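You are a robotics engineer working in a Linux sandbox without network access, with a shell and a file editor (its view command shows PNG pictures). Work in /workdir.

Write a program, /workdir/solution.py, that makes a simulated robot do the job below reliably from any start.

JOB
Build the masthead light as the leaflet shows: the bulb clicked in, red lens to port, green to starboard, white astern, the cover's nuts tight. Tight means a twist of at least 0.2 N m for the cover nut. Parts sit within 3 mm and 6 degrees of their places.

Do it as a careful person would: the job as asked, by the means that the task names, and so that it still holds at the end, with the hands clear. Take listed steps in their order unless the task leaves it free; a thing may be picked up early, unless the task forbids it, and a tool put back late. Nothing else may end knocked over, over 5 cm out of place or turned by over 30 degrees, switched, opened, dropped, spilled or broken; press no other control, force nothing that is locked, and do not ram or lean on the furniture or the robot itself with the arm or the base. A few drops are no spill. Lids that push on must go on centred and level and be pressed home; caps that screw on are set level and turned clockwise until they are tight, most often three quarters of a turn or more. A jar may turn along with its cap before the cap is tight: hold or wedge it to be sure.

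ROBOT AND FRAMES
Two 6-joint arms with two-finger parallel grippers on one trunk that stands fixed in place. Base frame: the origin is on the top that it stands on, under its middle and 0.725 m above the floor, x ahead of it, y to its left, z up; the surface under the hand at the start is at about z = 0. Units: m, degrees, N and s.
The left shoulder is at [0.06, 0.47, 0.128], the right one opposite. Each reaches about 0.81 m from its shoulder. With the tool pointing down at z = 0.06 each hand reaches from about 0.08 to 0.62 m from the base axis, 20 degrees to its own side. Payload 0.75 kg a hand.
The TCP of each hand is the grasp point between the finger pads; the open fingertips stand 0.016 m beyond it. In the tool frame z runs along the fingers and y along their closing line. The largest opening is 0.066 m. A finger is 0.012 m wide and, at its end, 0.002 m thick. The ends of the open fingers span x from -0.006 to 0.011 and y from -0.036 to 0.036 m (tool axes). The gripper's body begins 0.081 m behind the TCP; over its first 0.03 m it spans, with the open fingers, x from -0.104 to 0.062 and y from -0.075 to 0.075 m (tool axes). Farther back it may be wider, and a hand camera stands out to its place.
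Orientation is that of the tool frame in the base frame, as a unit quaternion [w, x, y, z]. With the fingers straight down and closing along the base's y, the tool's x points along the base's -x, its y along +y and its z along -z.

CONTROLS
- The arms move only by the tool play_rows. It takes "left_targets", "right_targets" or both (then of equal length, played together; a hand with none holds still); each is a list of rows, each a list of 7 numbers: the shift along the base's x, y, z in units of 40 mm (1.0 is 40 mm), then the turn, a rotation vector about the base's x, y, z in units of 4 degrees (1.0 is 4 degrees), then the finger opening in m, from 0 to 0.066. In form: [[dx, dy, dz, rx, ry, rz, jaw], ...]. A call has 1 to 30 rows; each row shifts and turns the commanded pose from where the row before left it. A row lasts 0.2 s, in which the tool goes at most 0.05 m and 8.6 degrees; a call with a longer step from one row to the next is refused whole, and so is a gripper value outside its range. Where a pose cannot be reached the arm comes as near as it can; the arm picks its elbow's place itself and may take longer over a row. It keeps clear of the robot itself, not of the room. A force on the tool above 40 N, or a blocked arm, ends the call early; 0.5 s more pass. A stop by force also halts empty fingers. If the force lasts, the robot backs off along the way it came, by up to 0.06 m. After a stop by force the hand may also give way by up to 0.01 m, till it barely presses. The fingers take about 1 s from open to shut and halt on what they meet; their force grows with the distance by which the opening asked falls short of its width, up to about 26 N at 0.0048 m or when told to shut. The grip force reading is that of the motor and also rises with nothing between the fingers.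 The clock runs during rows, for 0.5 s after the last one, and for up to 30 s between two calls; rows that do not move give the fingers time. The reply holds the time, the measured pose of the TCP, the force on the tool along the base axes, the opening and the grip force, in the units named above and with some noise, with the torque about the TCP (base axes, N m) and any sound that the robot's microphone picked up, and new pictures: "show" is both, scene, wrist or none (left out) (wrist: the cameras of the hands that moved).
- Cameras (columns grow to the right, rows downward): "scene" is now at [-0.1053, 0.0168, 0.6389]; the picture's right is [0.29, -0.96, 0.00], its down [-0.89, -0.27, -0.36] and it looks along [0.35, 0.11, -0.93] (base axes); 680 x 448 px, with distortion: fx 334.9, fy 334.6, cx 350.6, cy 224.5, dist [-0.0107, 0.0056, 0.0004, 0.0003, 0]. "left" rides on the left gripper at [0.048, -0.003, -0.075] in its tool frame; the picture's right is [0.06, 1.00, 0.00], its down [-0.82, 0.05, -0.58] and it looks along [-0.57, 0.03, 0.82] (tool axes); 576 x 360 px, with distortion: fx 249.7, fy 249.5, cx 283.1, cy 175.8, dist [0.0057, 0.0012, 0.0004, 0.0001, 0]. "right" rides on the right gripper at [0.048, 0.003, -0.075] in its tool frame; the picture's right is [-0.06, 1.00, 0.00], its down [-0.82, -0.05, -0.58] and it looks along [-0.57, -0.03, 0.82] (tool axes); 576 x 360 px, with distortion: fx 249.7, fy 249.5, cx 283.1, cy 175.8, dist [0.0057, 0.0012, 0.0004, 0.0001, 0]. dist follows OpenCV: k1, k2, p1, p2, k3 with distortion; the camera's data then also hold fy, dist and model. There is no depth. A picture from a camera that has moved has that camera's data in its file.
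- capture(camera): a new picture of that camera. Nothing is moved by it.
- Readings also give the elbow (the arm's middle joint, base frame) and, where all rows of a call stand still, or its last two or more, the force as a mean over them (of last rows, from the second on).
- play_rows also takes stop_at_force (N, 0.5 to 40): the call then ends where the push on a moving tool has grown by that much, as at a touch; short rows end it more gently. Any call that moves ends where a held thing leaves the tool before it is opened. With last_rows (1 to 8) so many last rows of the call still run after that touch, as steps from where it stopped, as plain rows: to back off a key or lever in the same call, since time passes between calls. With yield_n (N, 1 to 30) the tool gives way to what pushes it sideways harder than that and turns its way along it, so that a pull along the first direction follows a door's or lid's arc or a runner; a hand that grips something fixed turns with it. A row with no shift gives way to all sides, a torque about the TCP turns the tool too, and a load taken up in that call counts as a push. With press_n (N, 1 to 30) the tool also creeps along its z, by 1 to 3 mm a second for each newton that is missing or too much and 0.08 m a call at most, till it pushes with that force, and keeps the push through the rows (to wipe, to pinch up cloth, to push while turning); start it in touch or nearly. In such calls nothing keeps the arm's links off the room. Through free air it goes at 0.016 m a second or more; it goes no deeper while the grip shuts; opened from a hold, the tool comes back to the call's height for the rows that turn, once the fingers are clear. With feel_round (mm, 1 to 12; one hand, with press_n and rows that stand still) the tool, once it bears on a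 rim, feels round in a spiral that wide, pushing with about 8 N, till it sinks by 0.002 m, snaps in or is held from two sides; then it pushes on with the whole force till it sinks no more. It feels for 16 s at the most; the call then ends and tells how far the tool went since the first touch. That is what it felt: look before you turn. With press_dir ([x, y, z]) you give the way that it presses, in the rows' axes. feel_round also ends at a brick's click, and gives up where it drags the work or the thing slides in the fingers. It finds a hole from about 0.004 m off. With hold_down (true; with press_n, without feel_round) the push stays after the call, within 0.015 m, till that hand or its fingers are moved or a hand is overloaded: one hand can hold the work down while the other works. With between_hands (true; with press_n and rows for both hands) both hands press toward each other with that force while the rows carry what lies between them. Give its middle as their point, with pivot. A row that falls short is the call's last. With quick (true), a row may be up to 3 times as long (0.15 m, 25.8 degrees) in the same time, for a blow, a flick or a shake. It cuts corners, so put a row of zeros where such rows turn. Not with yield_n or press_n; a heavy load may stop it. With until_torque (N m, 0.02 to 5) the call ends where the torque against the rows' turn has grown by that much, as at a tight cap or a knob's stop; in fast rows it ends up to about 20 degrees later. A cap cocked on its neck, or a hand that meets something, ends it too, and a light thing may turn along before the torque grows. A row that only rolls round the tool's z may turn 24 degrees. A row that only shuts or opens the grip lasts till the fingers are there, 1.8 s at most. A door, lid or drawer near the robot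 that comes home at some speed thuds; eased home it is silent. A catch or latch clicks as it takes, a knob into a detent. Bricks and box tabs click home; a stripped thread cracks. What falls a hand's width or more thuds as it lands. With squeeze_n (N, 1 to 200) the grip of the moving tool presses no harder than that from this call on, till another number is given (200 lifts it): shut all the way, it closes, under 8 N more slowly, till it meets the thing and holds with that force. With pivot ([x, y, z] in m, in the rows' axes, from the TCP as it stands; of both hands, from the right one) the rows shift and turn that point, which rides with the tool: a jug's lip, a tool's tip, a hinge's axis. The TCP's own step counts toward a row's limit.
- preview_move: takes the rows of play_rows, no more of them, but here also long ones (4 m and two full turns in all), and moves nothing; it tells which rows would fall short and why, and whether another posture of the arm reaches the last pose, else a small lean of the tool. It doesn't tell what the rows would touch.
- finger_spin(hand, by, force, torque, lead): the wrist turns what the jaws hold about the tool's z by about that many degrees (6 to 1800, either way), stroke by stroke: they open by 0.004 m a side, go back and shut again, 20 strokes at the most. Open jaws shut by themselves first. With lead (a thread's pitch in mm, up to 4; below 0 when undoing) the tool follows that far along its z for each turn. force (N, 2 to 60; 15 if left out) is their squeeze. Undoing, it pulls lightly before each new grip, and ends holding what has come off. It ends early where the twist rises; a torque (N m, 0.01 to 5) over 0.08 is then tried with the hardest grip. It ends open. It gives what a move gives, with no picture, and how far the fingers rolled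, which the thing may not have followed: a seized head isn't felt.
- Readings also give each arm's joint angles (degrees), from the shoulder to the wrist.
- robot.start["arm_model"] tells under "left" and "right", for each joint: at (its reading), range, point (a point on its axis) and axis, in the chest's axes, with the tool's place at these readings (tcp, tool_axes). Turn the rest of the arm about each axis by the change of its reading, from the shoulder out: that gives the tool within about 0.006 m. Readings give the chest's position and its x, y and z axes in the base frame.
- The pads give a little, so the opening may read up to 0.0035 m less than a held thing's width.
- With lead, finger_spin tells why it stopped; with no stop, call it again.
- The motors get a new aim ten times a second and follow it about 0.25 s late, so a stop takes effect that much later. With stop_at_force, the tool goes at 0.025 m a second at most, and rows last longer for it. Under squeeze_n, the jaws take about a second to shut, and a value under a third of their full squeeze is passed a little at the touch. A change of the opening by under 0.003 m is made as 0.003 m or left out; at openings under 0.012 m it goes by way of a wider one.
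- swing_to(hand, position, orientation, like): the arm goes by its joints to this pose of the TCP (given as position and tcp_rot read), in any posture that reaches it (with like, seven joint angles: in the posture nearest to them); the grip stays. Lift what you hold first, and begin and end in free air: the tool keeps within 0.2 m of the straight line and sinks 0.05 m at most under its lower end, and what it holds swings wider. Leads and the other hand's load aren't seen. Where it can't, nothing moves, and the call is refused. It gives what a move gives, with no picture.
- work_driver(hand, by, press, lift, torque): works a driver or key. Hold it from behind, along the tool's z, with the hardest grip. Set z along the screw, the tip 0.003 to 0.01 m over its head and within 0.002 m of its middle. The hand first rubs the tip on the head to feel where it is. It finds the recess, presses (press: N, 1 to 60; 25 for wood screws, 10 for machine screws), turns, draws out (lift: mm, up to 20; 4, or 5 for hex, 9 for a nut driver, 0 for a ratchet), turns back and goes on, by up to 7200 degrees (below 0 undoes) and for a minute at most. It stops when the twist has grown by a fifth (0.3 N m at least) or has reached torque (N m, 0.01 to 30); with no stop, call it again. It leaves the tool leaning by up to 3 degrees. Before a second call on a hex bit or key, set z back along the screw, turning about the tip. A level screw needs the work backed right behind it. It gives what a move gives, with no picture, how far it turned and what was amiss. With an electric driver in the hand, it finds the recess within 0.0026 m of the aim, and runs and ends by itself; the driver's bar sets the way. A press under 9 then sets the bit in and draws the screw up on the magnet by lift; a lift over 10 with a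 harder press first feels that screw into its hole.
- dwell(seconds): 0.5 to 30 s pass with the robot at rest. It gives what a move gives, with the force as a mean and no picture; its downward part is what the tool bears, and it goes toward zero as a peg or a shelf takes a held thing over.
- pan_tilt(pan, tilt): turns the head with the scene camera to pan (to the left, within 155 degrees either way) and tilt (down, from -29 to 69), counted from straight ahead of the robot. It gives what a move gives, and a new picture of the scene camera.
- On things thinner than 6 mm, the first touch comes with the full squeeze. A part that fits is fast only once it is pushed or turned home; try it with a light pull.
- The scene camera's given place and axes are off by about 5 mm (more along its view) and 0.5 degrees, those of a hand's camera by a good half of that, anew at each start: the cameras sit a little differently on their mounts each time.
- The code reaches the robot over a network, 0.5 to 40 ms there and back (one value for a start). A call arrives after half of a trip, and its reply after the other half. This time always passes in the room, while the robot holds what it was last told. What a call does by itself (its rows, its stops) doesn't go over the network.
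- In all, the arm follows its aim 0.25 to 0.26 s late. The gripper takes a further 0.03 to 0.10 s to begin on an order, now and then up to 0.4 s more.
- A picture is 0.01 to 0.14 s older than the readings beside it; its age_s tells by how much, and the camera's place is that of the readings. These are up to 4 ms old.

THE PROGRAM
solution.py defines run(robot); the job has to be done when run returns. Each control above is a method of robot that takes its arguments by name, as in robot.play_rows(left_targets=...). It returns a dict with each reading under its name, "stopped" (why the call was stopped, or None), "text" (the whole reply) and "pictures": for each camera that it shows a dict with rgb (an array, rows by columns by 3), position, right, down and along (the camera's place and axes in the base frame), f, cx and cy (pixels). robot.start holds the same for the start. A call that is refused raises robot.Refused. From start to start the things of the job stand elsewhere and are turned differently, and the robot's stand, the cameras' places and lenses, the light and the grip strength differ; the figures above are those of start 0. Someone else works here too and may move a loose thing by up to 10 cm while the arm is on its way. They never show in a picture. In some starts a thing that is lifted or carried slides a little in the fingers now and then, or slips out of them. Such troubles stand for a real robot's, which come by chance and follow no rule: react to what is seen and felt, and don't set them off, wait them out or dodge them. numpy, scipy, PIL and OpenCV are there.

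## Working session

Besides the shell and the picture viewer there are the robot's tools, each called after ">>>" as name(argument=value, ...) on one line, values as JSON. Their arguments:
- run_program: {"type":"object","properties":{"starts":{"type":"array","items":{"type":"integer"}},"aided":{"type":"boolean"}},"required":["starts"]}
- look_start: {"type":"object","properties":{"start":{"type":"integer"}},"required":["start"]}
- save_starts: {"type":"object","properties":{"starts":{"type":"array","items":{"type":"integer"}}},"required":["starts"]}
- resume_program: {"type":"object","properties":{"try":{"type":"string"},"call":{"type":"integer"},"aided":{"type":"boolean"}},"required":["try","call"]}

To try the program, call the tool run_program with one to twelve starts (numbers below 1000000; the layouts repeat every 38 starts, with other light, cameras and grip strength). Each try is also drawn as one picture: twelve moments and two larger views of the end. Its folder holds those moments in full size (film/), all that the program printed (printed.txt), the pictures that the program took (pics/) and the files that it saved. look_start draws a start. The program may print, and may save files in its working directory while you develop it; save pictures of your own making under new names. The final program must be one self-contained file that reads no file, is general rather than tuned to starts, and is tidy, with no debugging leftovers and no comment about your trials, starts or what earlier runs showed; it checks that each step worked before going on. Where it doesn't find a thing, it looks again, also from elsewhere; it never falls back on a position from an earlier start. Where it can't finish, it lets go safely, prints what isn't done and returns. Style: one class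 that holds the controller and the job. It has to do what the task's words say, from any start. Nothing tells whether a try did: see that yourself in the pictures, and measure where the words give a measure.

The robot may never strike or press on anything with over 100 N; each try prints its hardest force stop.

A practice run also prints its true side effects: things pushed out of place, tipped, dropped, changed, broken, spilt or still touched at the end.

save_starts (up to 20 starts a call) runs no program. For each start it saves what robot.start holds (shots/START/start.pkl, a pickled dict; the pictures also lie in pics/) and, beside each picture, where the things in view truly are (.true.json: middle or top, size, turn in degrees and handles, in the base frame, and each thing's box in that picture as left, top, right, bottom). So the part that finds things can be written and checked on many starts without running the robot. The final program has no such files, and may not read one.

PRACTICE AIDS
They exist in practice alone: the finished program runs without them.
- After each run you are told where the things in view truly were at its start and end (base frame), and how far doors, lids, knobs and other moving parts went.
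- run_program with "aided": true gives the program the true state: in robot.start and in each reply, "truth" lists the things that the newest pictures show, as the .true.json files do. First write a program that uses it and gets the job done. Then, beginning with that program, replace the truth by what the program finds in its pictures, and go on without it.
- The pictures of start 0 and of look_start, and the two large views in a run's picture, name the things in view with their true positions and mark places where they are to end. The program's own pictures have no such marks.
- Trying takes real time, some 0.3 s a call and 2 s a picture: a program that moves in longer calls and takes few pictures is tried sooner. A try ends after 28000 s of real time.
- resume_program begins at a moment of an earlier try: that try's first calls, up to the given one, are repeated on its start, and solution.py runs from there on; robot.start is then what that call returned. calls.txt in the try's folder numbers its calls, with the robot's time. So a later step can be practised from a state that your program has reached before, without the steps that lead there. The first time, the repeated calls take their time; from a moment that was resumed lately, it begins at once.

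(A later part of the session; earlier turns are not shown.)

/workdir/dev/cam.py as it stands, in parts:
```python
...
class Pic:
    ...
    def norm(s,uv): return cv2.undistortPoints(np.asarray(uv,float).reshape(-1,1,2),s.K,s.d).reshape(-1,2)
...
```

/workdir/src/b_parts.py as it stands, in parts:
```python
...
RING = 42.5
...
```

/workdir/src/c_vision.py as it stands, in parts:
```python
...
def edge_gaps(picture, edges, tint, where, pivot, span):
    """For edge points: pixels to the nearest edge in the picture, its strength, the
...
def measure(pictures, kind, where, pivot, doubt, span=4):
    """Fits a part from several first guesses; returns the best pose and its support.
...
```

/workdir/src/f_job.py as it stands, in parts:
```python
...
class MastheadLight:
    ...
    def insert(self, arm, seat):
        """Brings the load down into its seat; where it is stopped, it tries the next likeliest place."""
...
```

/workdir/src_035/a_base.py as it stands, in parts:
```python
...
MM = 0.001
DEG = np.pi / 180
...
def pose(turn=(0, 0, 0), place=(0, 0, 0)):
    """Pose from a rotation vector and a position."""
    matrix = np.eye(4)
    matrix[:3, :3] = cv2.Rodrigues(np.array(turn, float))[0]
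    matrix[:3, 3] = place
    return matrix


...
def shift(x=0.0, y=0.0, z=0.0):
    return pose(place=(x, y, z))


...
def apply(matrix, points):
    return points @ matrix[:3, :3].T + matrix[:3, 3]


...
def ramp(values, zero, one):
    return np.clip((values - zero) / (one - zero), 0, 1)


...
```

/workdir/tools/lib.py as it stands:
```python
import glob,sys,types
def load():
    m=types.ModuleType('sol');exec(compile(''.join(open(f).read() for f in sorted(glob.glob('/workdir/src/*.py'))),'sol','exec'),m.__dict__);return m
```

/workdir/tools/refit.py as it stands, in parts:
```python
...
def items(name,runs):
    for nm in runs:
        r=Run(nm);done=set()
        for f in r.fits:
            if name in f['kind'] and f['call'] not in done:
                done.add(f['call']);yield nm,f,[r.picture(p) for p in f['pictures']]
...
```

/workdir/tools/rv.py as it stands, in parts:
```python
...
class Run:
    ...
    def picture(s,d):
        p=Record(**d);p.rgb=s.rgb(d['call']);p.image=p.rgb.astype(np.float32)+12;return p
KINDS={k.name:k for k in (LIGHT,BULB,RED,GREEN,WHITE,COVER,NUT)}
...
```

```bash
cd /workdir; sed -n 300,370p src/f_job.py; grep -n "blocked" -B25 -A6 runs/042_start157/trace.txt | cut -c1-230
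```

```text
    def call_up(self, arm):
        """Gets the other arm out of the way and this one calibrated."""
        self.make_room(arm)
        if not arm.calibrated:
            self.calibrate(arm, (0.28, 0.15 * arm.shoulder[1, 3]))

    def inspect(self, arm, part):
        """Measures a part on the table from close by; tells whether it is as expected."""
        seen, support = recognise(self.capture(arm), part)
        say('inspect', part.kind.name, 'score %.2f support %.2f' % (seen.score, support), P(seen.pose), truth(seen))  #DBG
        if support < max(0.65 - 0.5 * seen.score, 0.3):
            self.loose = [other for other in self.loose if other is not part]
            self.phantoms.append(part)
            arm.barred.append(self.tool(arm))
            raise RuntimeError(f"the {part.kind.name} is not where it was seen")
        moved = difference(seen.pose, part.pose)
        vars(part).update(vars(seen), first_seen=part.first_seen)
        return norm(moved[:3]) < 0.008 and norm(moved[3:]) < 15 * DEG

    # Carrying

    def surroundings(self, part):
        """The obstacles for a hand that carries a part, and free spots to set it on."""
        others = [other for other in self.loose if other is not part]
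        heights = with_parts(self.fixtures, [self.light] + self.fitted + others)
        room = distance_to((heights > 0) | (self.hidden & (from_point(*part.spot) > 2 * part.kind.radius)))
        free = (room > part.kind.radius + 0.012) & (GRID[..., 0] > 0.08)
        crowding = 3 * np.maximum(part.kind.radius + 0.035 - room, 0)
        side = np.sign(self.arms[0].shoulder[1, 3])
        return widened(heights), [GRID[free][np.argmin((from_point(x, side * y) + crowding)[free]), :2]
                                  for x, y in ((0.14, 0.02), (0.16, -0.06), (0.18, 0.2), (0.36, 0.32)) if free.any()]

    def plan(self, part, seat, direct):
        surroundings = self.surroundings(part)
        for _ in range(40):
            leg = plan_leg(self.arms, part, seat, direct, *surroundings)
            if np.isinf(leg.cost) or self.can_reach(leg.arm, part.pose @ leg.grasp):
                break
            leg.arm.barred.append(part.pose @ leg.grasp)
        return leg

    def pick(self, parts, seat, direct=True):
        """Takes up the handiest of some parts for the next leg of its way; returns that leg."""
        leg = min((self.plan(part, seat, direct) for part in parts), key=lambda leg: leg.cost - 12 * leg.part.score)
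        part = leg.part
        if leg.cost > 3 * STEP_COST:
            self.inspect(self.hover(part.spot, CRUISE), part)
            leg = self.plan(part, seat, direct)
        for last in (False, False, False, True):  # where looks keep disagreeing, the newest one holds
            say('leg', part.kind.name, leg.arm.side, 'cost %.2f' % leg.cost, 'grasp', P(part.pose @ leg.grasp), 'stop', P(leg.stop))  #DBG
            if np.isinf(leg.cost):
                self.phantoms.append(part)
                break
            arm = leg.arm
            self.call_up(arm)
            arm.jaw = part.kind.opening
            self.travel(arm, self.above(arm, part.pose @ leg.grasp, LOOK))
            if last or self.inspect(arm, part):
                self.settle(arm, shift(z=0.027) @ part.pose @ leg.grasp, 3)
                if last or self.inspect(arm, part):
                    self.grip(arm, part, leg.grasp)
                    return leg
            leg = self.plan(part, seat, direct)
        raise RuntimeError(f"the {part.kind.name} cannot be gripped where it is")

    def grip(self, arm, part, grasp):
        self.settle(arm, shift(z=0.012) @ part.pose @ grasp, 4, 0.005)
        self.settle(arm, part.pose @ grasp, 2, 0.004)
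        self.set_jaw(arm, 0.0)
        part.held, part.grasp = inv(self.tool(arm)) @ part.pose, grasp
        say('grip', arm.width, difference(part.held, inv(grasp)) / UNIT)  #DBG
149- 309   420 load support 0.72 0.72 [ 2.19  0.39 -0.21 -0.78  1.39 -1.1 ] (340.5 100.2 61.8 y-179.7 t1.5) T [343, 95, 87] y-176.0 t5 foot 0.058
150- 319   430 settle [4.1, 3.9, 3.9, 3.5, 3.4, 3.3, 3.3, 3.3, 3.3] [ 2.99  1.24  0.8  -0.46  0.36  0.58] sag [-0.02 -0.    0.35]
151- 319   430   entry [0. 0.] T [344, 94, 87] y-177.0 t6 foot 0.058
152- 320   431   lower [-2.97 -2.13 11.03  0.14 -0.37 -0.57] want 9.0 [-4.6, 4.4, 6.0] 
153- 321   432   lower [-2.56 -3.73  9.64 -0.02 -0.38 -0.56] want 6.0 [-6.0, 4.9, 4.9] 
154- 322   433   lower [-2.05 -4.62  8.84 -0.02 -0.38 -0.56] want 3.0 [-4.9, 4.0, 5.9] 
155- 323   434   lower [-1.65 -5.11  6.96 -0.26 -0.63 -0.55] want 0.0 [2.4, -4.2, 11.9] 
156- 323   434   bears [-1.65 -5.11  6.96] want 0.0 [2.4, -4.2, 11.9] T [346, 90, 83] y-176.0 t2 foot 0.057
157- 325   435 load support 0.73 0.73 [-1.03 -0.2  -0.15  0.76  0.21  1.77] (342.9 94.1 60.0 y177.5 t0.5) T [345, 91, 85] y-176.0 t1 foot 0.06
158- 335   445 settle [5.9, 5.5, 4.9, 4.9, 4.8, 4.9, 5.6, 5.8, 5.7] [ 5.04  2.3  -0.45 -0.52  0.4   0.73] sag [-0.02 -0.    0.35]
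159- 335   445   entry [0. 0.] T [342, 94, 88] y-175.0 t1 foot 0.063
160- 336   446   lower [-3.5  -4.88 10.09 -0.04 -0.51 -0.72] want 9.0 [-0.9, -3.2, 3.8] 
161- 337   447   lower [-4.01 -4.78  7.4   0.03 -0.26 -0.72] want 6.0 [-0.9, -1.1, 4.5] 
162- 338   448   lower [-4.11 -4.78  7.3   0.03 -0.27 -0.79] want 3.0 [-0.7, -1.1, 7.8] 
163- 339   449   lower [-4.01 -4.88  7.2   0.03 -0.27 -0.79] want 0.0 [-2.0, -2.2, 12.7] 
164- 339   449   bears [-4.01 -4.88  7.2 ] want 0.0 [-2.0, -2.2, 12.7] T [344, 92, 83] y-175.0 t1 foot 0.057
165- 341   450 load support 0.74 0.74 [ 0.09 -0.07 -0.11  0.19  0.15  0.26] (340.2 95.2 58.6 y178.8 t0.5) T [343, 92, 84] y-175.0 t1 foot 0.058
166- 351   461 settle [6.9, 5.2, 5.7, 5.9, 5.8, 5.9, 5.9, 5.0, 4.8] [ 4.69  1.12  0.14 -0.47 -0.11  0.67] sag [-0.02 -0.    0.35]
167- 351   461   entry [0. 0.] T [342, 96, 88] y-175.0 t0 foot 0.062
168- 352   462   lower [-4.78 -2.12 10.49  0.23  0.18 -0.59] want 9.0 [-3.2, 1.4, 3.0] 
169- 353   462   lower [-4.58 -3.32  8.79  0.23  0.18 -0.67] want 6.0 [-2.6, 0.9, 4.2] 
170- 354   463   lower [-4.48 -3.31  7.39  0.31  0.26 -0.66] want 3.0 [-4.2, 3.3, 6.6] 
171- 355   464   lower [-4.36 -3.32  7.32  0.05  0.48 -0.74] want 0.0 [-7.1, 7.5, 10.2] 
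172- 355   464   bears [-4.36 -3.32  7.32] want 0.0 [-7.1, 7.5, 10.2] T [343, 93, 83] y-175.0 t0 foot 0.058
173- 357   465 load support 0.76 0.76 [ 1.31 -0.04 -0.17  0.39  0.27  1.51] (339.5 100.2 61.4 y177.6 t1.4) T [342, 96, 86] y-174.0 t0 foot 0.061
174: 360   469 blocked [5.6, 6.3] [ 4.38  4.28 -0.3   0.26  0.59  0.95]
175- 360   469 MISHAP something is in the left hand's way []
176- 367   477 load support 0.74 0.74 [-1.5   0.01 -0.03 -0.46 -0.05 -2.21] (135.8 3.7 49.9 y-177.7 t0.7) T [137, 3, 75] y-172.0 t2 foot 0.049
177- 369   480 settle [1.2, 0.6] [-0.59 -0.04 -0.01  0.04 -0.07  0.1 ] sag [-0.09 -0.    0.4 ]
178- 370   481   lower [ 0.92 -1.25  6.53 -0.37  0.05 -0.09] want 5.0 [0.8, -0.8, 2.5] 
179- 371   482   lower [-1.2  -0.38  2.35  0.1   0.55 -0.17] want 2.0 [0.0, 2.5, 1.7] 
180- 372   482   lower [-1.01 -0.47  0.93  0.19  0.31 -0.25] want -1.0 [-0.7, 2.3, 6.5] 
```

```bash
cd /workdir; sed -n 128,150p runs/042_start157/trace.txt | cut -c1-230; echo; grep -n "entry\|leg " runs/042_start157/trace.txt | cut -c1-200; echo; grep -n "entry\|leg \|bears" runs/042_start156/trace.txt | cut -c1-200
```

```text
 258   363 inspect white lens score 0.77 support 0.53 (373.1 301.6 0.0 y128.3 t0.0) T [373, 294, 25] y129.0 t0 foot 0.0
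 260   366 settle [2.0, 1.7] [-0.54  0.61 -1.44  0.14  0.01  0.4 ] sag [-0.02 -0.2   0.24]
 261   366 inspect white lens score 0.70 support 0.55 (366.3 294.9 0.0 y140.6 t0.0) T [373, 294, 25] y129.0 t0 foot 0.0
 262   366 leg white lens left cost 0.13 grasp (364.9 293.2 44.0 y50.6 t180.0) stop None
 268   373 inspect white lens score 0.78 support 0.56 (387.6 309.0 0.0 y105.6 t0.0) T [373, 294, 25] y129.0 t0 foot 0.0
 269   373 leg white lens left cost 0.15 grasp (385.5 308.4 44.0 y15.6 t180.0) stop None
 275   382 inspect white lens score 0.78 support 0.70 (372.8 301.2 0.0 y129.0 t0.0) T [373, 294, 25] y129.0 t0 foot 0.0
 276   382 leg white lens left cost 0.14 grasp (371.1 299.8 44.0 y39.0 t180.0) stop None
 283   391 settle [2.0, 1.0] [-0.06 -0.46  0.86  0.15 -0.36 -0.24] sag [-0.16 -0.08  0.35]
 284   393 settle [0.6] [-0.48  0.16 -0.28  0.01 -0.02  0.18] sag [-0.18 -0.04  0.24]
 285   394 settle [1.6] [0.07 0.47 1.57 0.05 0.13 0.03] sag [-0.12  0.05  0.38]
 287   397 grip 0.0034 [ 0.98 -0.51 -1.96  0.05 -0.21 -0.03]
 288   397 load support 0.75 0.75 [ 2.19 -0.3  -0.17  0.88  0.65  3.79] (375.8 303.1 0.3 y125.3 t1.1) T [373, 293, 25] y131.0 t0 foot 0.0
 293   403 load support 0.79 0.79 [ 0.85  0.05 -0.11 -0.01 -0.    1.03] (338.2 101.4 145.7 y178.9 t0.4) T [340, 99, 171] y-175.0 t1 foot 0.145
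 294   405 settle [0.7] [-0.49  0.19 -0.41  0.09  0.08  0.21] sag [-0.02 -0.    0.35]
 295   405 load support 0.80 0.80 [ 0.07  0.   -0.09 -0.   -0.07  0.18] (340.6 99.1 123.6 y179.6 t0.2) T [342, 97, 148] y-174.0 t1 foot 0.123
 305   417 settle [5.1, 5.1, 4.5, 4.1, 3.9, 4.0, 3.9, 4.4, 4.3] [3.63 1.71 1.4  0.14 0.11 0.57] sag [-0.02 -0.    0.35]
 305   417   entry [0. 0.] T [344, 94, 87] y-177.0 t7 foot 0.057
 306   418   lower [-3.83 -1.92 10.21 -0.22 -0.04 -0.73] want 9.0 [0.9, -4.3, 9.8] 
 307   419   lower [-3.83 -2.51  9.92 -0.3  -0.12 -0.65] want 6.0 [-2.8, 0.4, 10.9] 
 307   419   bears [-3.83 -2.51  9.92] want 6.0 [-2.8, 0.4, 10.9] T [344, 94, 86] y-176.0 t6 foot 0.057
 309   420 load support 0.72 0.72 [ 2.19  0.39 -0.21 -0.78  1.39 -1.1 ] (340.5 100.2 61.8 y-179.7 t1.5) T [343, 95, 87] y-176.0 t5 foot 0.058
 319   430 settle [4.1, 3.9, 3.9, 3.5, 3.4, 3.3, 3.3, 3.3, 3.3] [ 2.99  1.24  0.8  -0.46  0.36  0.58] sag [-0.02 -0.    0.35]

14:  53    76 leg bulb left cost 0.01 grasp (226.0 246.0 40.0 y120.0 t180.0) stop None
26:  72   115   entry [0. 0.] T [378, 100, 88] y-97.0 t1 foot 0.066
33:  79   121   entry [0.  0.3] T [379, 101, 85] y-97.0 t1 foot 0.063
53: 119   167 leg red lens left cost 0.06 grasp (278.2 370.2 44.0 y-176.0 t180.0) stop None
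65: 147   209   entry [0. 0.] T [399, 129, 87] y55.0 t2 foot 0.062
80: 169   230 leg green lens left cost 2.70 grasp (372.4 216.4 44.0 y122.0 t180.0) stop (152.0 -60.0 0.0 y-150.0 t0.0)
100: 205   281 leg green lens left cost 0.10 grasp (152.9 -62.0 44.0 y114.0 t180.0) stop None
112: 231   325   entry [0. 0.] T [398, 70, 88] y-55.0 t1 foot 0.063
127: 254   348 leg white lens left cost 0.13 grasp (372.3 300.6 44.0 y40.0 t180.0) stop None
131: 262   366 leg white lens left cost 0.13 grasp (364.9 293.2 44.0 y50.6 t180.0) stop None
133: 269   373 leg white lens left cost 0.15 grasp (385.5 308.4 44.0 y15.6 t180.0) stop None
135: 276   382 leg white lens left cost 0.14 grasp (371.1 299.8 44.0 y39.0 t180.0) stop None
145: 305   417   entry [0. 0.] T [344, 94, 87] y-177.0 t7 foot 0.057
151: 319   430   entry [0. 0.] T [344, 94, 87] y-177.0 t6 foot 0.058
159: 335   445   entry [0. 0.] T [342, 94, 88] y-175.0 t1 foot 0.063
167: 351   461   entry [0. 0.] T [342, 96, 88] y-175.0 t0 foot 0.062
187: 384   496 leg white lens left cost 0.06 grasp (134.2 -4.2 44.0 y96.0 t180.0) stop None
199: 410   538   entry [0. 0.] T [346, 100, 88] y180.0 t1 foot 0.062
213: 434   562 leg cover left cost 0.10 grasp (194.0 126.0 24.5 y116.0 t180.0) stop None
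225: 466   609   entry [0. 0.] T [379, 100, 128] y-90.0 t0 foot 0.118
232: 473   616   entry [0. 0.] T [380, 100, 127] y-90.0 t0 foot 0.117
239: 482   625   entry [0. 0.] T [378, 99, 129] y-91.0 t1 foot 0.118
246: 495   637   entry [0.  0.6] T [380, 100, 129] y-90.0 t1 foot 0.119
253: 505   647   entry [0.  0.6] T [379, 100, 129] y-91.0 t1 foot 0.119
261: 520   661   entry [0.3 0.9] T [380, 101, 129] y-90.0 t0 foot 0.119
268: 528   668   entry [0.  0.9] T [379, 101, 128] y-89.0 t1 foot 0.118
275: 535   675   entry [0.  0.9] T [380, 100, 129] y-91.0 t0 foot 0.119
289: 561   703 leg nut left cost 0.01 grasp (240.0 -62.0 23.0 y100.0 t180.0) stop None
301: 589   750   entry [0. 0.] T [420, 101, 129] y108.0 t1 foot 0.117
320: 672   890 leg nut right cost 2.02 grasp (308.0 -124.0 23.0 y-120.0 t180.0) stop (160.0 -60.0 0.0 y0.0 t0.0)
343: 752   994 leg nut left cost 0.01 grasp (160.0 -58.0 23.0 y100.0 t180.0) stop None
355: 780  1040   entry [0. 0.] T [362, 60, 131] y-59.0 t0 foot 0.119
375: 864  1180 leg nut right cost 2.06 grasp (496.0 -122.0 23.0 y-120.0 t180.0) stop (140.0 20.0 0.0 y30.0 t0.0)
393: 905  1232 leg nut left cost 0.01 grasp (140.0 24.0 23.0 y100.0 t180.0) stop None
405: 929  1275   entry [0. 0.] T [363, 138, 130] y-1.0 t0 foot 0.118

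14:  53    78 leg bulb left cost 0.01 grasp (398.0 192.0 40.0 y140.0 t180.0) stop None
26:  76   114   entry [0. 0.] T [329, 50, 87] y-106.0 t0 foot 0.065
31:  80   118   bears [-0.12 -0.15 10.66] want 3.0 [-7.6, 9.9, 10.4] T [329, 49, 82] y-106.0 t0 foot 0.06
34:  90   127   entry [0.6 0. ] T [330, 50, 86] y-106.0 t0 foot 0.064
39:  94   130   bears [ 0.06 -0.45 11.89] want 3.0 [-4.8, 6.1, 9.2] T [329, 49, 83] y-106.0 t0 foot 0.061
42: 106   141   entry [0.3 0.9] T [329, 51, 88] y-106.0 t0 foot 0.066
47: 110   145   bears [-0.43 -0.75 10.65] want 3.0 [-1.3, 1.2, 10.5] T [329, 50, 82] y-106.0 t0 foot 0.06
50: 115   149   entry [0.9 0.9] T [330, 51, 86] y-106.0 t0 foot 0.064
55: 119   153   bears [ 0.84 -0.75 12.39] want 3.0 [1.8, -2.8, 16.7] T [331, 50, 84] y-106.0 t1 foot 0.062
58: 127   160   entry [0.6 1.2] T [330, 51, 86] y-106.0 t0 foot 0.064
65: 133   166   bears [-0.93 -1.3   1.74] want -3.0 [2.8, -5.3, 11.1] T [328, 50, 73] y-106.0 t0 foot 0.051
77: 151   183 leg red lens left cost 0.12 grasp (225.9 227.5 44.0 y14.0 t180.0) stop None
89: 174   226   entry [0. 0.] T [348, 80, 86] y57.0 t1 foot 0.06
96: 180   231   bears [ 0.88 -1.09  0.72] want -6.0 [1.2, -1.4, 14.9] T [349, 79, 75] y56.0 t1 foot 0.05
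104: 196   247 leg green lens left cost 0.09 grasp (327.8 236.8 44.0 y146.0 t180.0) stop None
116: 219   285   entry [0. 0.] T [348, 19, 84] y-56.0 t1 foot 0.059
121: 223   289   bears [ 0.5  -0.21  7.58] want 0.0 [-1.6, 2.2, 8.4] T [348, 19, 82] y-57.0 t1 foot 0.056
124: 229   294   entry [-0.6  0.3] T [347, 19, 87] y-56.0 t1 foot 0.061
130: 234   299   bears [ 0.86 -0.6   0.98] want -3.0 [7.1, -10.1, 9.9] T [348, 19, 75] y-56.0 t1 foot 0.05
137: 250   317 leg white lens left cost 0.10 grasp (196.2 90.2 44.0 y-176.0 t180.0) stop None
149: 278   360   entry [0. 0.] T [296, 49, 87] y180.0 t2 foot 0.061
156: 284   365   bears [-1.12 -1.19 -0.31] want -6.0 [-2.5, 3.6, 10.6] T [295, 48, 75] y-180.0 t1 foot 0.05
162: 300   382 leg cover right cost 2.16 grasp (154.0 -132.0 24.5 y-80.0 t180.0) stop (122.0 90.0 0.0 y90.0 t0.0)
183: 366   477   bears [ 0.65  1.   -0.18] want -7.0 [-2.2, -14.4, 8.4] T [128, 94, 10] y-1.0 t0 foot 0.0
187: 377   491 leg cover left cost 0.08 grasp (122.0 90.0 24.5 y110.0 t180.0) stop None
199: 402   529   entry [0. 0.] T [328, 49, 129] y-90.0 t0 foot 0.119
203: 405   532   bears [-0.1  -1.29 14.97] want 9.5 [4.4, -6.7, 10.6] T [328, 47, 125] y-89.0 t0 foot 0.116
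206: 413   540   entry [0. 0.] T [328, 49, 129] y-90.0 t0 foot 0.119
211: 417   544   bears [ 0.88  0.   14.14] want 6.5 [1.3, -2.0, 14.9] T [329, 49, 124] y-90.0 t0 foot 0.115
214: 420   546   entry [0. 0.] T [328, 48, 129] y-90.0 t0 foot 0.119
219: 424   550   bears [ 0.62 -1.76 14.87] want 6.5 [0.3, -1.0, 11.6] T [328, 47, 125] y-90.0 t0 foot 0.116
222: 429   555   entry [0. 0.] T [328, 48, 130] y-90.0 t0 foot 0.12
226: 432   558   bears [ 0.78 -1.38 15.34] want 9.5 [4.8, -8.7, 10.1] T [328, 47, 125] y-89.0 t0 foot 0.115
229: 436   561   entry [-0.3  0.3] T [328, 49, 128] y-90.0 t1 foot 0.117
238: 444   569   bears [ 0.75  0.48 -0.18] want -5.5 [5.1, -6.0, 11.7] T [328, 49, 110] y-90.0 t0 foot 0.101
243: 462   587 leg nut left cost 0.04 grasp (186.0 6.0 23.0 y60.0 t180.0) stop None
255: 485   624   entry [0. 0.] T [369, 50, 130] y-102.0 t0 foot 0.118
261: 490   629   bears [ 1.46 -0.15  5.18] want -2.5 [6.8, -9.6, 9.6] T [370, 50, 124] y-102.0 t0 foot 0.112
275: 574   767 leg nut left cost 0.01 grasp (192.0 182.0 23.0 y120.0 t180.0) stop None
287: 598   801   entry [0. 0.] T [311, 11, 130] y-141.0 t0 foot 0.119
292: 602   805   bears [ 1.13 -0.66  6.07] want 0.5 [7.0, -11.0, 9.3] T [312, 11, 124] y-140.0 t0 foot 0.112
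306: 677   935 leg nut right cost 2.03 grasp (302.0 -156.0 23.0 y-120.0 t180.0) stop (140.0 20.0 0.0 y30.0 t0.0)
320: 702   967   bears [0.6  1.6  0.84] want -4.0 [0.9, 2.8, 11.9] T [146, 26, 12] y162.0 t0 foot 0.0
323: 713   980 leg nut left cost 0.01 grasp (140.0 24.0 23.0 y100.0 t180.0) stop None
335: 734  1012   entry [0. 0.] T [311, 89, 131] y-26.0 t0 foot 0.12
340: 738  1016   bears [ 1.5  -0.28  5.34] want 0.5 [2.6, -3.5, 13.1] T [312, 89, 124] y-26.0 t0 foot 0.112
```

```bash
cd /workdir; cat tools/rv.py; cat dev/dbg.py; cat tools/t_insp.py; python tools/rv.py 042_start157 258 295
```

```text
"""run viewer: python tools/rv.py RUN [first last] -> view/m.png with the edge fits"""
import sys,json,pickle,time,glob,os;sys.path.insert(0,'/workdir/tools')
import lib;S=lib.load();globals().update({k:v for k,v in S.__dict__.items() if k[0]!='_'})
np.set_printoptions(precision=2,suppress=True,linewidth=200)
UNIT=np.repeat([MM,DEG],3)
class Run:
    def __init__(s,name):
        s.dir=sorted(glob.glob(f'/workdir/runs/*{name}'))[-1]
        s.__dict__.update(pickle.load(open(s.dir+'/dbg.pkl','rb')))
        files=[f for f in sorted(glob.glob(s.dir+'/pics/*.png'),key=lambda f:int(os.path.basename(f).split('_')[0])) if not os.path.basename(f).startswith('000')]
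        calls=[(i+1,c) for i,e in enumerate(s.log) for c in e[2].get('pictures',{})]
        s.files={i:f for (i,c),f in zip(calls[::-1],files[::-1])}
    def rgb(s,call): return cv2.imread(s.files[call])[...,::-1].copy()
    def picture(s,d):
        p=Record(**d);p.rgb=s.rgb(d['call']);p.image=p.rgb.astype(np.float32)+12;return p
KINDS={k.name:k for k in (LIGHT,BULB,RED,GREEN,WHITE,COVER,NUT)}
def overlay(p,kind,poses,size=330,label='',gamma=0.6):
    pts=project(p,apply(poses[-1],np.vstack([s.reshape(-1,3) for s in kind.solids])))
    c=(pts.min(0)+pts.max(0))/2;w=min(max(np.ptp(pts,axis=0).max()*1.4,50),400);k=size/w
    M=np.array([[k,0,size/2-k*c[0]],[0,k,size/2-k*c[1]]])
    im=cv2.warpAffine((255*(p.rgb/255)**gamma).astype(np.uint8),M,(size,size),flags=cv2.INTER_CUBIC)
    for T,col in zip(poses[::-1],[(255,0,255),(0,255,255)]):
        for q in [apply(T,outline(kind,apply(inv(T),p.pose[:3,3]))[:,0])]:
            for u,ok in zip(project(p,q)*k+M[:,2],in_sight(p,q)):
                if ok: cv2.circle(im,tuple(int(v) for v in np.round(u*16)),14 if col[0] else 6,col,-1,cv2.LINE_AA,4)
    cv2.putText(im,label,(3,13),0,.42,(0,0,0),3);cv2.putText(im,label,(3,13),0,.42,(255,255,0),1)
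    return im
def sheet(ims,cols=4,out='/workdir/view/m.png'):
    ims=ims+[np.zeros_like(ims[0])]*(-len(ims)%cols)
    cv2.imwrite(out,np.vstack([np.hstack(ims[i:i+cols]) for i in range(0,len(ims),cols)])[...,::-1])
if __name__=='__main__':
    r=Run(sys.argv[1]);a,b=(int(v) for v in (sys.argv[2:4] or (0,9999)))
    ims=[overlay(r.picture(f['pictures'][-1]),KINDS[f['kind']],[f['where'],f['result'][0]],label='%d %s %.2f'%(f['call'],f['kind'],f['result'][1])) for f in r.fits if a<=f['call']<=b and (len(sys.argv)<5 or sys.argv[4] in f['kind'])]
    sheet(ims[:16])


# ---- development only
import pickle, time, traceback
np.set_printoptions(precision=2, suppress=True, linewidth=250)
UNIT = np.repeat([MM, DEG], 3)
D = Record(calls=0, reply={}, lines=[], fits=[], log=[], job=None, clock=0, truth=[], pictures={})
def slim(p): return {k: (Record(camera=v.camera, side=v.side) if k == 'arm' and v else v) for k, v in vars(p).items() if k != 'image'}
def forget():
    for k in sorted(D.pictures)[:-45]: D.pictures[k] = Record(**{a: b for a, b in vars(D.pictures[k]).items() if a != 'image'})
def P(T):
    if T is None: return None
    return '(%.1f %.1f %.1f y%.1f t%.1f)' % (*T[:3, 3] / MM, np.arctan2(T[1, 0], T[0, 0]) / DEG, tilt(T) / DEG)
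def say(*a):
    D.lines.append('%4d %5.0f ' % (D.calls, D.clock) + ' '.join(str(x) for x in a))
    with open('trace.txt', 'a') as f: f.write(D.lines[-1] + '\n')
def truth(part):
    c = [t for t in D.truth if t['name'].endswith(part.kind.name)]
    if not c: return 'T none'
    t = min(c, key=lambda t: norm(np.array(t['centre']) - part.pose[:3, 3]))
    return 'T %s y%s t%s foot %s' % ([round(v * 1e3) for v in t['centre']], t['yaw'], t['tilt'], t['foot_top_z'][0])
def show(pictures, kind, where, result, pivot, doubt, span):
    D.fits.append(dict(call=D.calls, kind=kind.name, where=where, result=result, pivot=pivot, doubt=doubt, span=span, truth=D.truth,
                       pictures=[slim(p) for p in pictures]))
MAX_MISHAPS = 7
def mishaps(m):
    say('MISHAP', m, [(t['name'], t['centre'], t['yaw'], t['tilt']) for t in D.truth if t['tilt'] > 8 and 'leaf' not in t['name']]); D.bad = getattr(D, 'bad', 0) + 1
    if D.bad >= MAX_MISHAPS: raise KeyError('enough')
class Spy:
    def __init__(self, robot): self.r = robot; self.start = robot.start; self.Refused = robot.Refused
    def __getattr__(self, name):
        def call(**kw):
            r = getattr(self.r, name)(**kw); D.calls += 1; D.clock = r.get('clock', D.clock); D.truth = r.get('truth', [])
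            D.log.append((name, kw, {k: ({c: {a: b for a, b in p.items() if a != 'rgb'} for c, p in v.items()} if k == 'pictures' else v) for k, v in r.items()}))
            if r.get('heard'): say('HEARD', r['heard'])
            if r.get('stopped') and 'until_torque' not in kw: say('STOPPED', r['stopped'][:150])
            return r
        return call
def run(robot):
    job = MastheadLight(Spy(robot))
    try: job.run()
    except Exception as e: say(traceback.format_exc()[-1500:] if "enough" not in str(e) else "enough"); print(repr(e)[:100])
    finally:
        say('cpu', time.process_time())
        pickle.dump(dict(start=robot.start, log=D.log, fits=D.fits, pics={k: slim(p) for k, p in D.pictures.items()}, light=job.light and job.light.pose, head=job.head,
                         arms=[{k: v for k, v in vars(a).items() if k != 'load'} for a in job.arms]), open('dbg.pkl', 'wb'))
"""replays table and seat measurements of lenses against the truth"""
import sys;sys.path.insert(0,'/workdir/tools')
from rv import *
from multiprocessing import Pool
def go(nm):
    r=Run(nm);res={}
    for f in r.fits:
        k=KINDS[f['kind']]
        if 'lens' not in k.name or f['pictures'][0].get('width',1)<0.01: continue
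        c=[t for t in f['truth'] if t['name']==k.name]
        if not c: continue
        W,s=measure([r.picture(p) for p in f['pictures']],k,f['where'],f['pivot'],f['doubt'])
        dy=lambda W:(np.arctan2(W[1,0],W[0,0])/DEG-c[0]['yaw']+180)%360-180
        res.setdefault(f['call'],[]).append((nm,f['call'],k.name,W[2,3]>.03,s,dy(W),f['result'][1],dy(f['result'][0]),norm(W[:2,3]-f['result'][0][:2,3])/MM))
    return [max(v,key=lambda x:x[4])[:6]+max(v,key=lambda x:x[6])[6:] for v in res.values()]
if len(sys.argv)>1: exec(sys.argv[1])
if __name__=='__main__':
    names=[os.path.basename(os.path.dirname(f)) for f in sorted(glob.glob('/workdir/runs/0*/dbg.pkl')) if os.path.basename(os.path.dirname(f))[:3] in ('027','028','032')]
    res=sum(Pool(2).map(go,names),[])
    for k in ('red','green','white'):
      for seat in (0,1):
        v=np.array([x[4:] for x in res if k in x[2] and x[3]==seat])
        print(k,seat,len(v),'new support',np.percentile(v[:,0],(0,10,50)),'yaw sd %.2f'%v[:,1].std(),'old',np.percentile(v[:,2],(0,10,50)),'%.2f'%v[:,3].std())
    for x in res:
        if max(abs(x[5]),abs(x[7]))>3.5 or x[4]<.45: print(x[:4],np.array(x[4:]))
```

View /workdir/view/m.png

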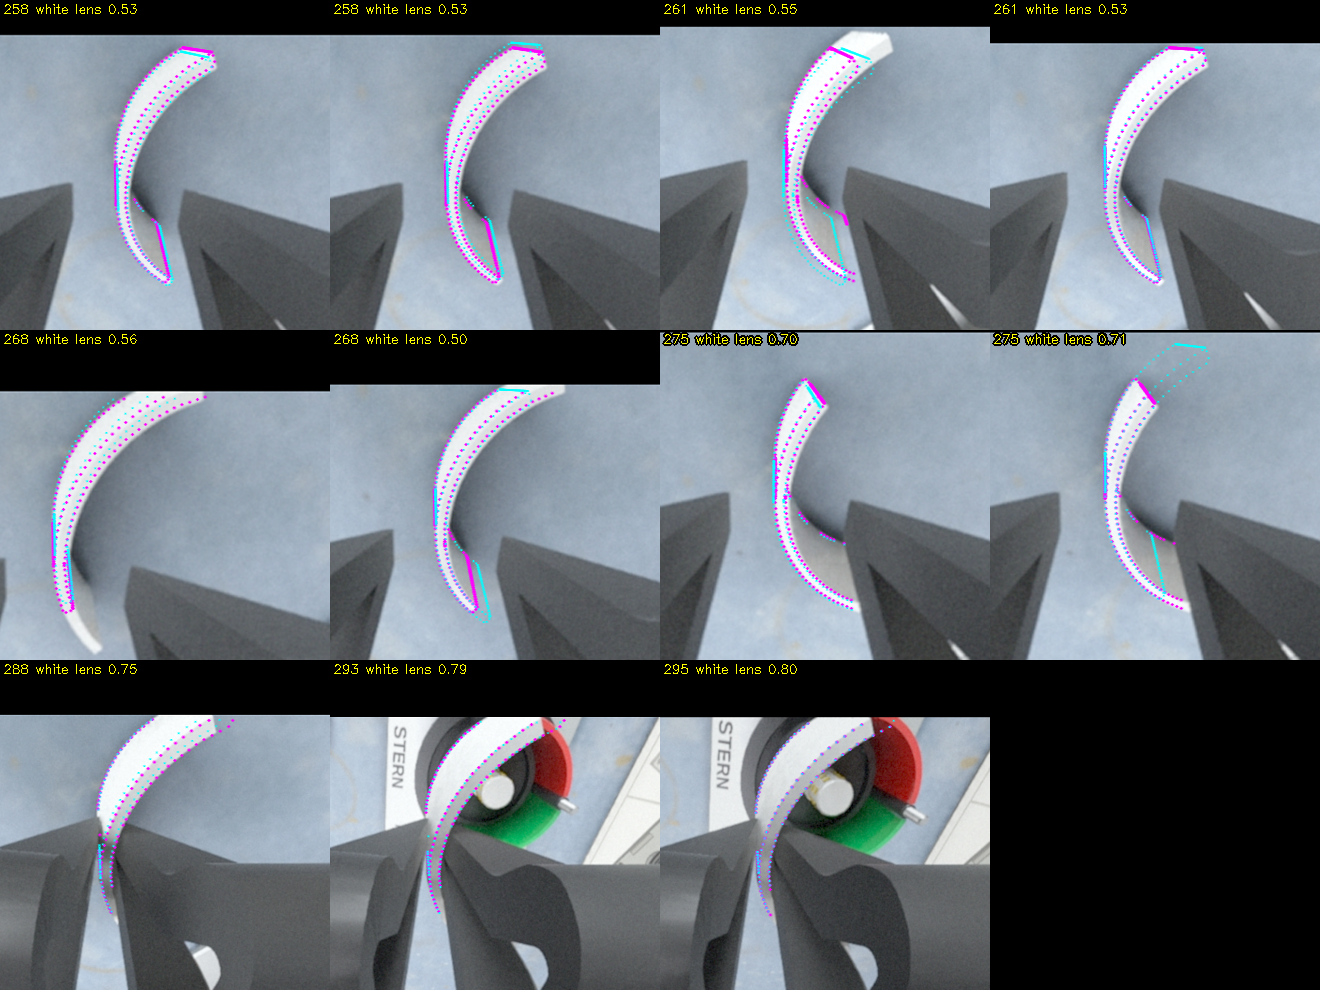

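```bash
cd /workdir; cat tools/t_load.py; cat tools/lib.py; cat tools/ed.py; ls runs/*/dbg.pkl | wc -l; ls runs/*/dbg.pkl | cut -c6-8 | uniq -c; df -h . | tail -1; grep -n "fit(" src/*.py
```

```text
"""t_load.py variant: replays in-hand lens measurements against the truth"""
import sys;sys.path.insert(0,'/workdir/tools')
from rv import *
from multiprocessing import Pool
def chains(r,word):
    out=[];last=None
    for f in r.fits:
        if word not in f['kind'] or len(f['pictures'])!=1 or f['pictures'][0].get('width',1)>KINDS[f['kind']].width+0.003: continue
        if f['call']==last: continue
        last=f['call']
        if f['doubt'][0]>0: out.append([])
        if out: out[-1].append(f)
    return out
def go(nm):
    r=Run(nm);res=[]
    for ch in chains(r,WORD):
        kind=KINDS[ch[0]['kind']];part=Record(kind=kind)
        for f in ch[:7]:
            p=r.picture(f['pictures'][0]);tool=p.pose@inv(p.arm.camera)
            if f is ch[0]: part.held=inv(tool)@f['where'];part.grasp=inv(part.held)
            arm=Record(load=part,camera=p.arm.camera)
            job=Record(capture=lambda arm:p)
            S.say=lambda *a:res.append(None) or res.pop() or setattr(S,'last',a[0]);S.P=S.truth=lambda *a:None;S.UNIT=UNIT
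            ok=S.MastheadLight.look_at_load(job,arm,[doubts((1.2, 0.8, 0), 0), SWING_IN_GRIP] if kind.round and f is ch[0] else None)
            W=tool@part.held
            c=[t for t in f['truth'] if t['name'].endswith(kind.name)]
            if not c: continue
            t=min(c,key=lambda t:norm(t['centre']-W[:3,3]))
            mid=apply(W,np.array([0,0,dict(lens=.025,cover=.0095,nut=.0115,bulb=.022)[WORD]]))
            dy=(np.arctan2(W[1,0],W[0,0])/DEG-t['yaw']+180-90*(WORD=='cover'))%360-180;dy*=not kind.round
            res.append((nm,f['call'],kind.name,f is ch[0],(mid[2]-t['centre'][2])/MM,dy,tilt(W)/DEG-t['tilt'],180-tilt(tool)/DEG,S.last,W,part.held))
    return res
WORD='lens'
if len(sys.argv)>2: exec(sys.argv[2])
if __name__=='__main__':
    names=[os.path.basename(os.path.dirname(f)) for f in sorted(glob.glob('/workdir/runs/0*/dbg.pkl')) if os.path.basename(os.path.dirname(f))[:3] in ('032','033','034')]
    res=sum(Pool(2).map(go,names),[])
    pickle.dump(res,open('/tmp/load_%s.pkl'%sys.argv[1],'wb'))
    for k in ('red','green','white') if WORD=='lens' else [WORD]:
        v=np.array([x[4:7] for x in res if k in x[2] and x[7]<6])
        print(k,len(v),'mean',v.mean(0),'sd',v.std(0),'max',abs(v).max(0),'n(|dz|>3)',(abs(v[:,0])>3).sum(),'support',np.percentile([[float(s) for s in x[8].split()[2:]] for x in res if k in x[2]],(2,10,50),axis=0).T.ravel())
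    for x in res:
        if x[7]<6 and (abs(x[4])>3 or abs(x[5])>3 or abs(x[6])>4): print(x[:4],np.array(x[4:8]),x[8])
    ch=np.array([difference(b[10],a[10])/UNIT for a,b in zip(res,res[1:]) if not b[3] and not a[3]]);print('change p50',np.percentile(abs(ch),50,axis=0),'p90',np.percentile(abs(ch),90,axis=0))
import glob,sys,types
def load():
    m=types.ModuleType('sol');exec(compile(''.join(open(f).read() for f in sorted(glob.glob('/workdir/src/*.py'))),'sol','exec'),m.__dict__);return m
def sub(f,a,b):
    f='/workdir/'+(f if '/' in f else {'a':'src/a_base.py','b':'src/b_parts.py','c':'src/c_vision.py','d':'src/d_arm.py','e':'src/e_plan.py','f':'src/f_job.py'}[f])
    s=open(f).read(); assert s.count(a)==1,(a,s.count(a)); open(f,'w').write(s.replace(a,b))
109
      1 023
      1 024
      8 025
      1 026
      8 027
      7 028
      8 029
      1 030
      1 031
      8 032
      8 033
      8 034
      8 035
      1 037
      8 038
      8 039
      8 040
      8 041
      8 042
/dev/vda        252G  6.7G   75G   9% /
src/c_vision.py:216:def fit(pictures, edges_from, tint, where, pivot, motions, span, start=None):
src/c_vision.py:250:    fits = [fit(pictures, lambda eye: outline(kind, eye), kind.tint, where, pivot, motions, span, start)
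src/d_arm.py:121:    fits = [fit([average], lambda eye: edges, np.eye(3), inv(arm.told_camera), np.eye(4), np.diag(doubts(3, 0.3)), 10,
```

```bash
cd /workdir; rm -rf src_042; cp -r src src_042; cat > tools/t_sel.py <<'EOF'
"""caches all multi-start fits of lenses, for trying selection rules"""
import sys;sys.path.insert(0,'/workdir/tools')
from rv import *
from multiprocessing import Pool
cv2.setNumThreads(1)
ALL=[]
fit0=S.fit
def spy(pictures, edges_from, tint, where, pivot, motions, span, start=None):
    W,s,a=fit0(pictures, edges_from, tint, where, pivot, motions, span, start)[:3]
    found=[edge_gaps(p, edges_from(apply(inv(W), p.pose[:3, 3])), tint, W, W@shift(-RING*MM), 1.2) for p in pictures]
    gaps,strength,lengths,slopes=(np.concatenate(c) for c in zip(*found))
    ALL.append(dict(W=W,s=s,a=a,ok=(strength*ramp(abs(gaps),1.4,.6)).astype('f4'),L=lengths.astype('f4'),spin=(abs(slopes[:,5])*DEG).astype('f4'),tr=(norm(slopes[:,:3],axis=1)*MM).astype('f4')))
    return W,s,a
S.fit=spy
def go(nm):
    r=Run(nm);res=[]
    for f in r.fits:
        k=KINDS[f['kind']]
        if 'lens' not in k.name: continue
        c=[t for t in f['truth'] if t['name']==k.name]
        if not c: continue
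        ALL.clear()
        S.measure([r.picture(p) for p in f['pictures']],k,f['where'],f['pivot'],f['doubt'])
        res.append(dict(run=nm,call=f['call'],kind=k.name,case='hand' if f['pictures'][0].get('width',1)<0.01 else 'seat' if f['where'][2,3]>.03 else 'table',truth=c[0],where=f['where'],fits=list(ALL)))
    return res
if __name__=='__main__':
    names=[os.path.basename(os.path.dirname(f)) for f in sorted(glob.glob('/workdir/runs/0*/dbg.pkl')) if os.path.basename(os.path.dirname(f))[:3]>='035']
    pickle.dump(sum(Pool(2).map(go,names,1),[]),open('/tmp/sel.pkl','wb'))
EOF
export OMP_NUM_THREADS=1 OPENBLAS_NUM_THREADS=1; time python tools/t_sel.py
```

```text
real	9m5.622s
user	17m33.759s
sys	0m4.490s
```

```bash
cd /workdir; cat > tools/t_sel2.py <<'EOF'
import pickle,numpy as np,collections,sys
from numpy.linalg import norm
np.set_printoptions(precision=2,suppress=True,linewidth=200)
R=pickle.load(open('/tmp/sel.pkl','rb'))
for r in R:
    F=r['fits']
    r['dy']=np.array([(np.degrees(np.arctan2(f['W'][1,0],f['W'][0,0]))-r['truth']['yaw']+180)%360-180 for f in F])
    r['dt']=np.array([np.degrees(np.arccos(min(f['W'][2,2],1)))-r['truth']['tilt'] for f in F])
    r['s']=np.array([f['s'] for f in F]);r['a']=np.array([norm(f['a']) for f in F])
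    r['N']=np.array([max(f['L'].sum(),20) for f in F])
    # share of the point's normal that lies along the arc
    w=[f['L']*np.minimum(f['spin']/(f['tr']*0.74+1e-9),1)**2 for f in F]
    r['eN']=np.array([x.sum() for x in w]);r['eF']=np.array([(x*f['ok']).sum() for x,f in zip(w,F)])
def test(label,rule,verbose=False):
    out=collections.defaultdict(list)
    for r in R:
        i=np.argmax(rule(r))
        if r['s'].max()>0.4:
            out[r['case'],r['kind'][0]].append((r['dy'][i],r['dt'][i]))
            if verbose and abs(r['dy'][i])>3: print('   ',r['run'],r['call'],r['case'],r['kind'],'%.1f %.2f'%(r['dy'][i],r['s'][i]),'best possible %.1f'%abs(r['dy']).min())
    print('%-22s'%label,' '.join('%s%s %d/%d/%.2f'%(c[0],k,(abs(np.array(v)[:,0])>6).sum(),(abs(np.array(v)[:,0])>2.5).sum(),np.mean(np.minimum(abs(np.array(v)[:,0]),4))) for (c,k),v in sorted(out.items())),'tilt %.2f'%np.mean([abs(x[1]) for (c,k),v in out.items() if c=='hand' for x in v]))
if __name__=='__main__':
    print(collections.Counter((r['case'],r['kind']) for r in R), np.median([r['N'].mean() for r in R]))
    test('old',lambda r:r['s']-0.012*r['a'])
    for t in (0.2,0.3,0.45):
        for c in (0.006,0.012,0.02):
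            test(f'count {t} {c}',lambda r:(r['s']-t)*r['N']/r['N'][0]-c*r['a'])
    for e in (0.005,0.01,0.02):
        test(f'ends {e}',lambda r:r['s']+e*(r['eF']-0.3*r['eN'])-0.012*r['a'])
        test(f'count+ends {e}',lambda r:(r['s']-0.3)*r['N']/r['N'][0]+e*(r['eF']-0.3*r['eN'])-0.012*r['a'])
EOF
python tools/t_sel2.py
```

```text
Counter({('table', 'white lens'): 248, ('table', 'red lens'): 236, ('hand', 'white lens'): 220, ('hand', 'red lens'): 214, ('hand', 'green lens'): 212, ('table', 'green lens'): 200, ('seat', 'red lens'): 48, ('seat', 'green lens'): 48, ('seat', 'white lens'): 48}) 187.70154
old                    hg 1/12/0.74 hr 2/12/0.79 hw 8/16/0.96 sg 0/0/0.48 sr 0/0/0.82 sw 0/2/1.06 tg 0/2/0.56 tr 4/9/0.68 tw 11/14/0.98 tilt 0.77
count 0.2 0.006        hg 8/16/0.82 hr 2/11/0.76 hw 12/19/1.00 sg 0/0/0.48 sr 0/0/0.82 sw 0/1/1.05 tg 0/1/0.56 tr 6/11/0.70 tw 2/6/0.87 tilt 0.76
count 0.2 0.012        hg 7/14/0.79 hr 2/11/0.76 hw 8/15/0.94 sg 0/0/0.48 sr 0/0/0.82 sw 0/1/1.02 tg 0/1/0.56 tr 5/10/0.68 tw 2/6/0.87 tilt 0.76
count 0.2 0.02         hg 5/13/0.77 hr 3/11/0.77 hw 7/14/0.93 sg 0/0/0.48 sr 0/0/0.82 sw 0/2/1.04 tg 0/1/0.55 tr 5/10/0.68 tw 3/7/0.89 tilt 0.75
count 0.3 0.006        hg 7/16/0.82 hr 2/12/0.77 hw 9/17/0.97 sg 0/0/0.48 sr 0/0/0.82 sw 0/1/1.05 tg 0/1/0.55 tr 5/10/0.68 tw 2/6/0.87 tilt 0.76
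count 0.3 0.012        hg 5/14/0.79 hr 2/11/0.76 hw 7/14/0.93 sg 0/0/0.48 sr 0/0/0.82 sw 0/1/1.02 tg 0/1/0.55 tr 5/10/0.68 tw 5/8/0.90 tilt 0.75
count 0.3 0.02         hg 2/10/0.73 hr 3/12/0.77 hw 6/10/0.88 sg 0/0/0.48 sr 0/0/0.82 sw 0/2/1.04 tg 0/1/0.55 tr 4/9/0.67 tw 5/8/0.91 tilt 0.75
count 0.45 0.006       hg 3/12/0.76 hr 3/13/0.79 hw 8/13/0.92 sg 0/0/0.48 sr 0/0/0.82 sw 0/1/1.05 tg 0/2/0.56 tr 4/9/0.67 tw 5/8/0.90 tilt 0.75
count 0.45 0.012       hg 1/10/0.72 hr 3/13/0.79 hw 7/11/0.90 sg 0/0/0.48 sr 0/0/0.82 sw 0/2/1.06 tg 0/2/0.56 tr 4/9/0.67 tw 6/8/0.91 tilt 0.76
count 0.45 0.02        hg 1/10/0.72 hr 3/12/0.77 hw 9/13/0.92 sg 0/0/0.48 sr 0/0/0.82 sw 0/2/1.04 tg 0/2/0.56 tr 4/9/0.67 tw 9/10/0.92 tilt 0.76
ends 0.005             hg 3/8/0.68 hr 2/11/0.76 hw 6/13/0.92 sg 0/0/0.48 sr 0/0/0.82 sw 0/0/0.88 tg 0/2/0.57 tr 4/9/0.68 tw 6/7/0.88 tilt 0.76
count+ends 0.005       hg 7/10/0.71 hr 2/9/0.72 hw 4/10/0.87 sg 0/0/0.48 sr 0/0/0.82 sw 0/0/0.88 tg 0/1/0.55 tr 4/9/0.68 tw 2/4/0.83 tilt 0.76
ends 0.01              hg 4/8/0.68 hr 2/10/0.74 hw 6/13/0.92 sg 0/0/0.48 sr 0/0/0.80 sw 0/0/0.79 tg 0/2/0.56 tr 4/9/0.68 tw 4/6/0.86 tilt 0.75
count+ends 0.01        hg 8/11/0.72 hr 2/10/0.74 hw 4/9/0.85 sg 0/0/0.48 sr 0/0/0.79 sw 0/0/0.78 tg 0/0/0.54 tr 4/9/0.68 tw 2/4/0.84 tilt 0.76
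ends 0.02              hg 5/10/0.70 hr 2/10/0.74 hw 4/10/0.87 sg 0/0/0.49 sr 0/0/0.79 sw 0/0/0.76 tg 0/1/0.55 tr 4/9/0.68 tw 1/4/0.83 tilt 0.76
count+ends 0.02        hg 7/11/0.72 hr 1/9/0.73 hw 4/9/0.85 sg 0/0/0.49 sr 0/0/0.78 sw 0/0/0.76 tg 0/0/0.53 tr 2/7/0.66 tw 1/4/0.83 tilt 0.76
```

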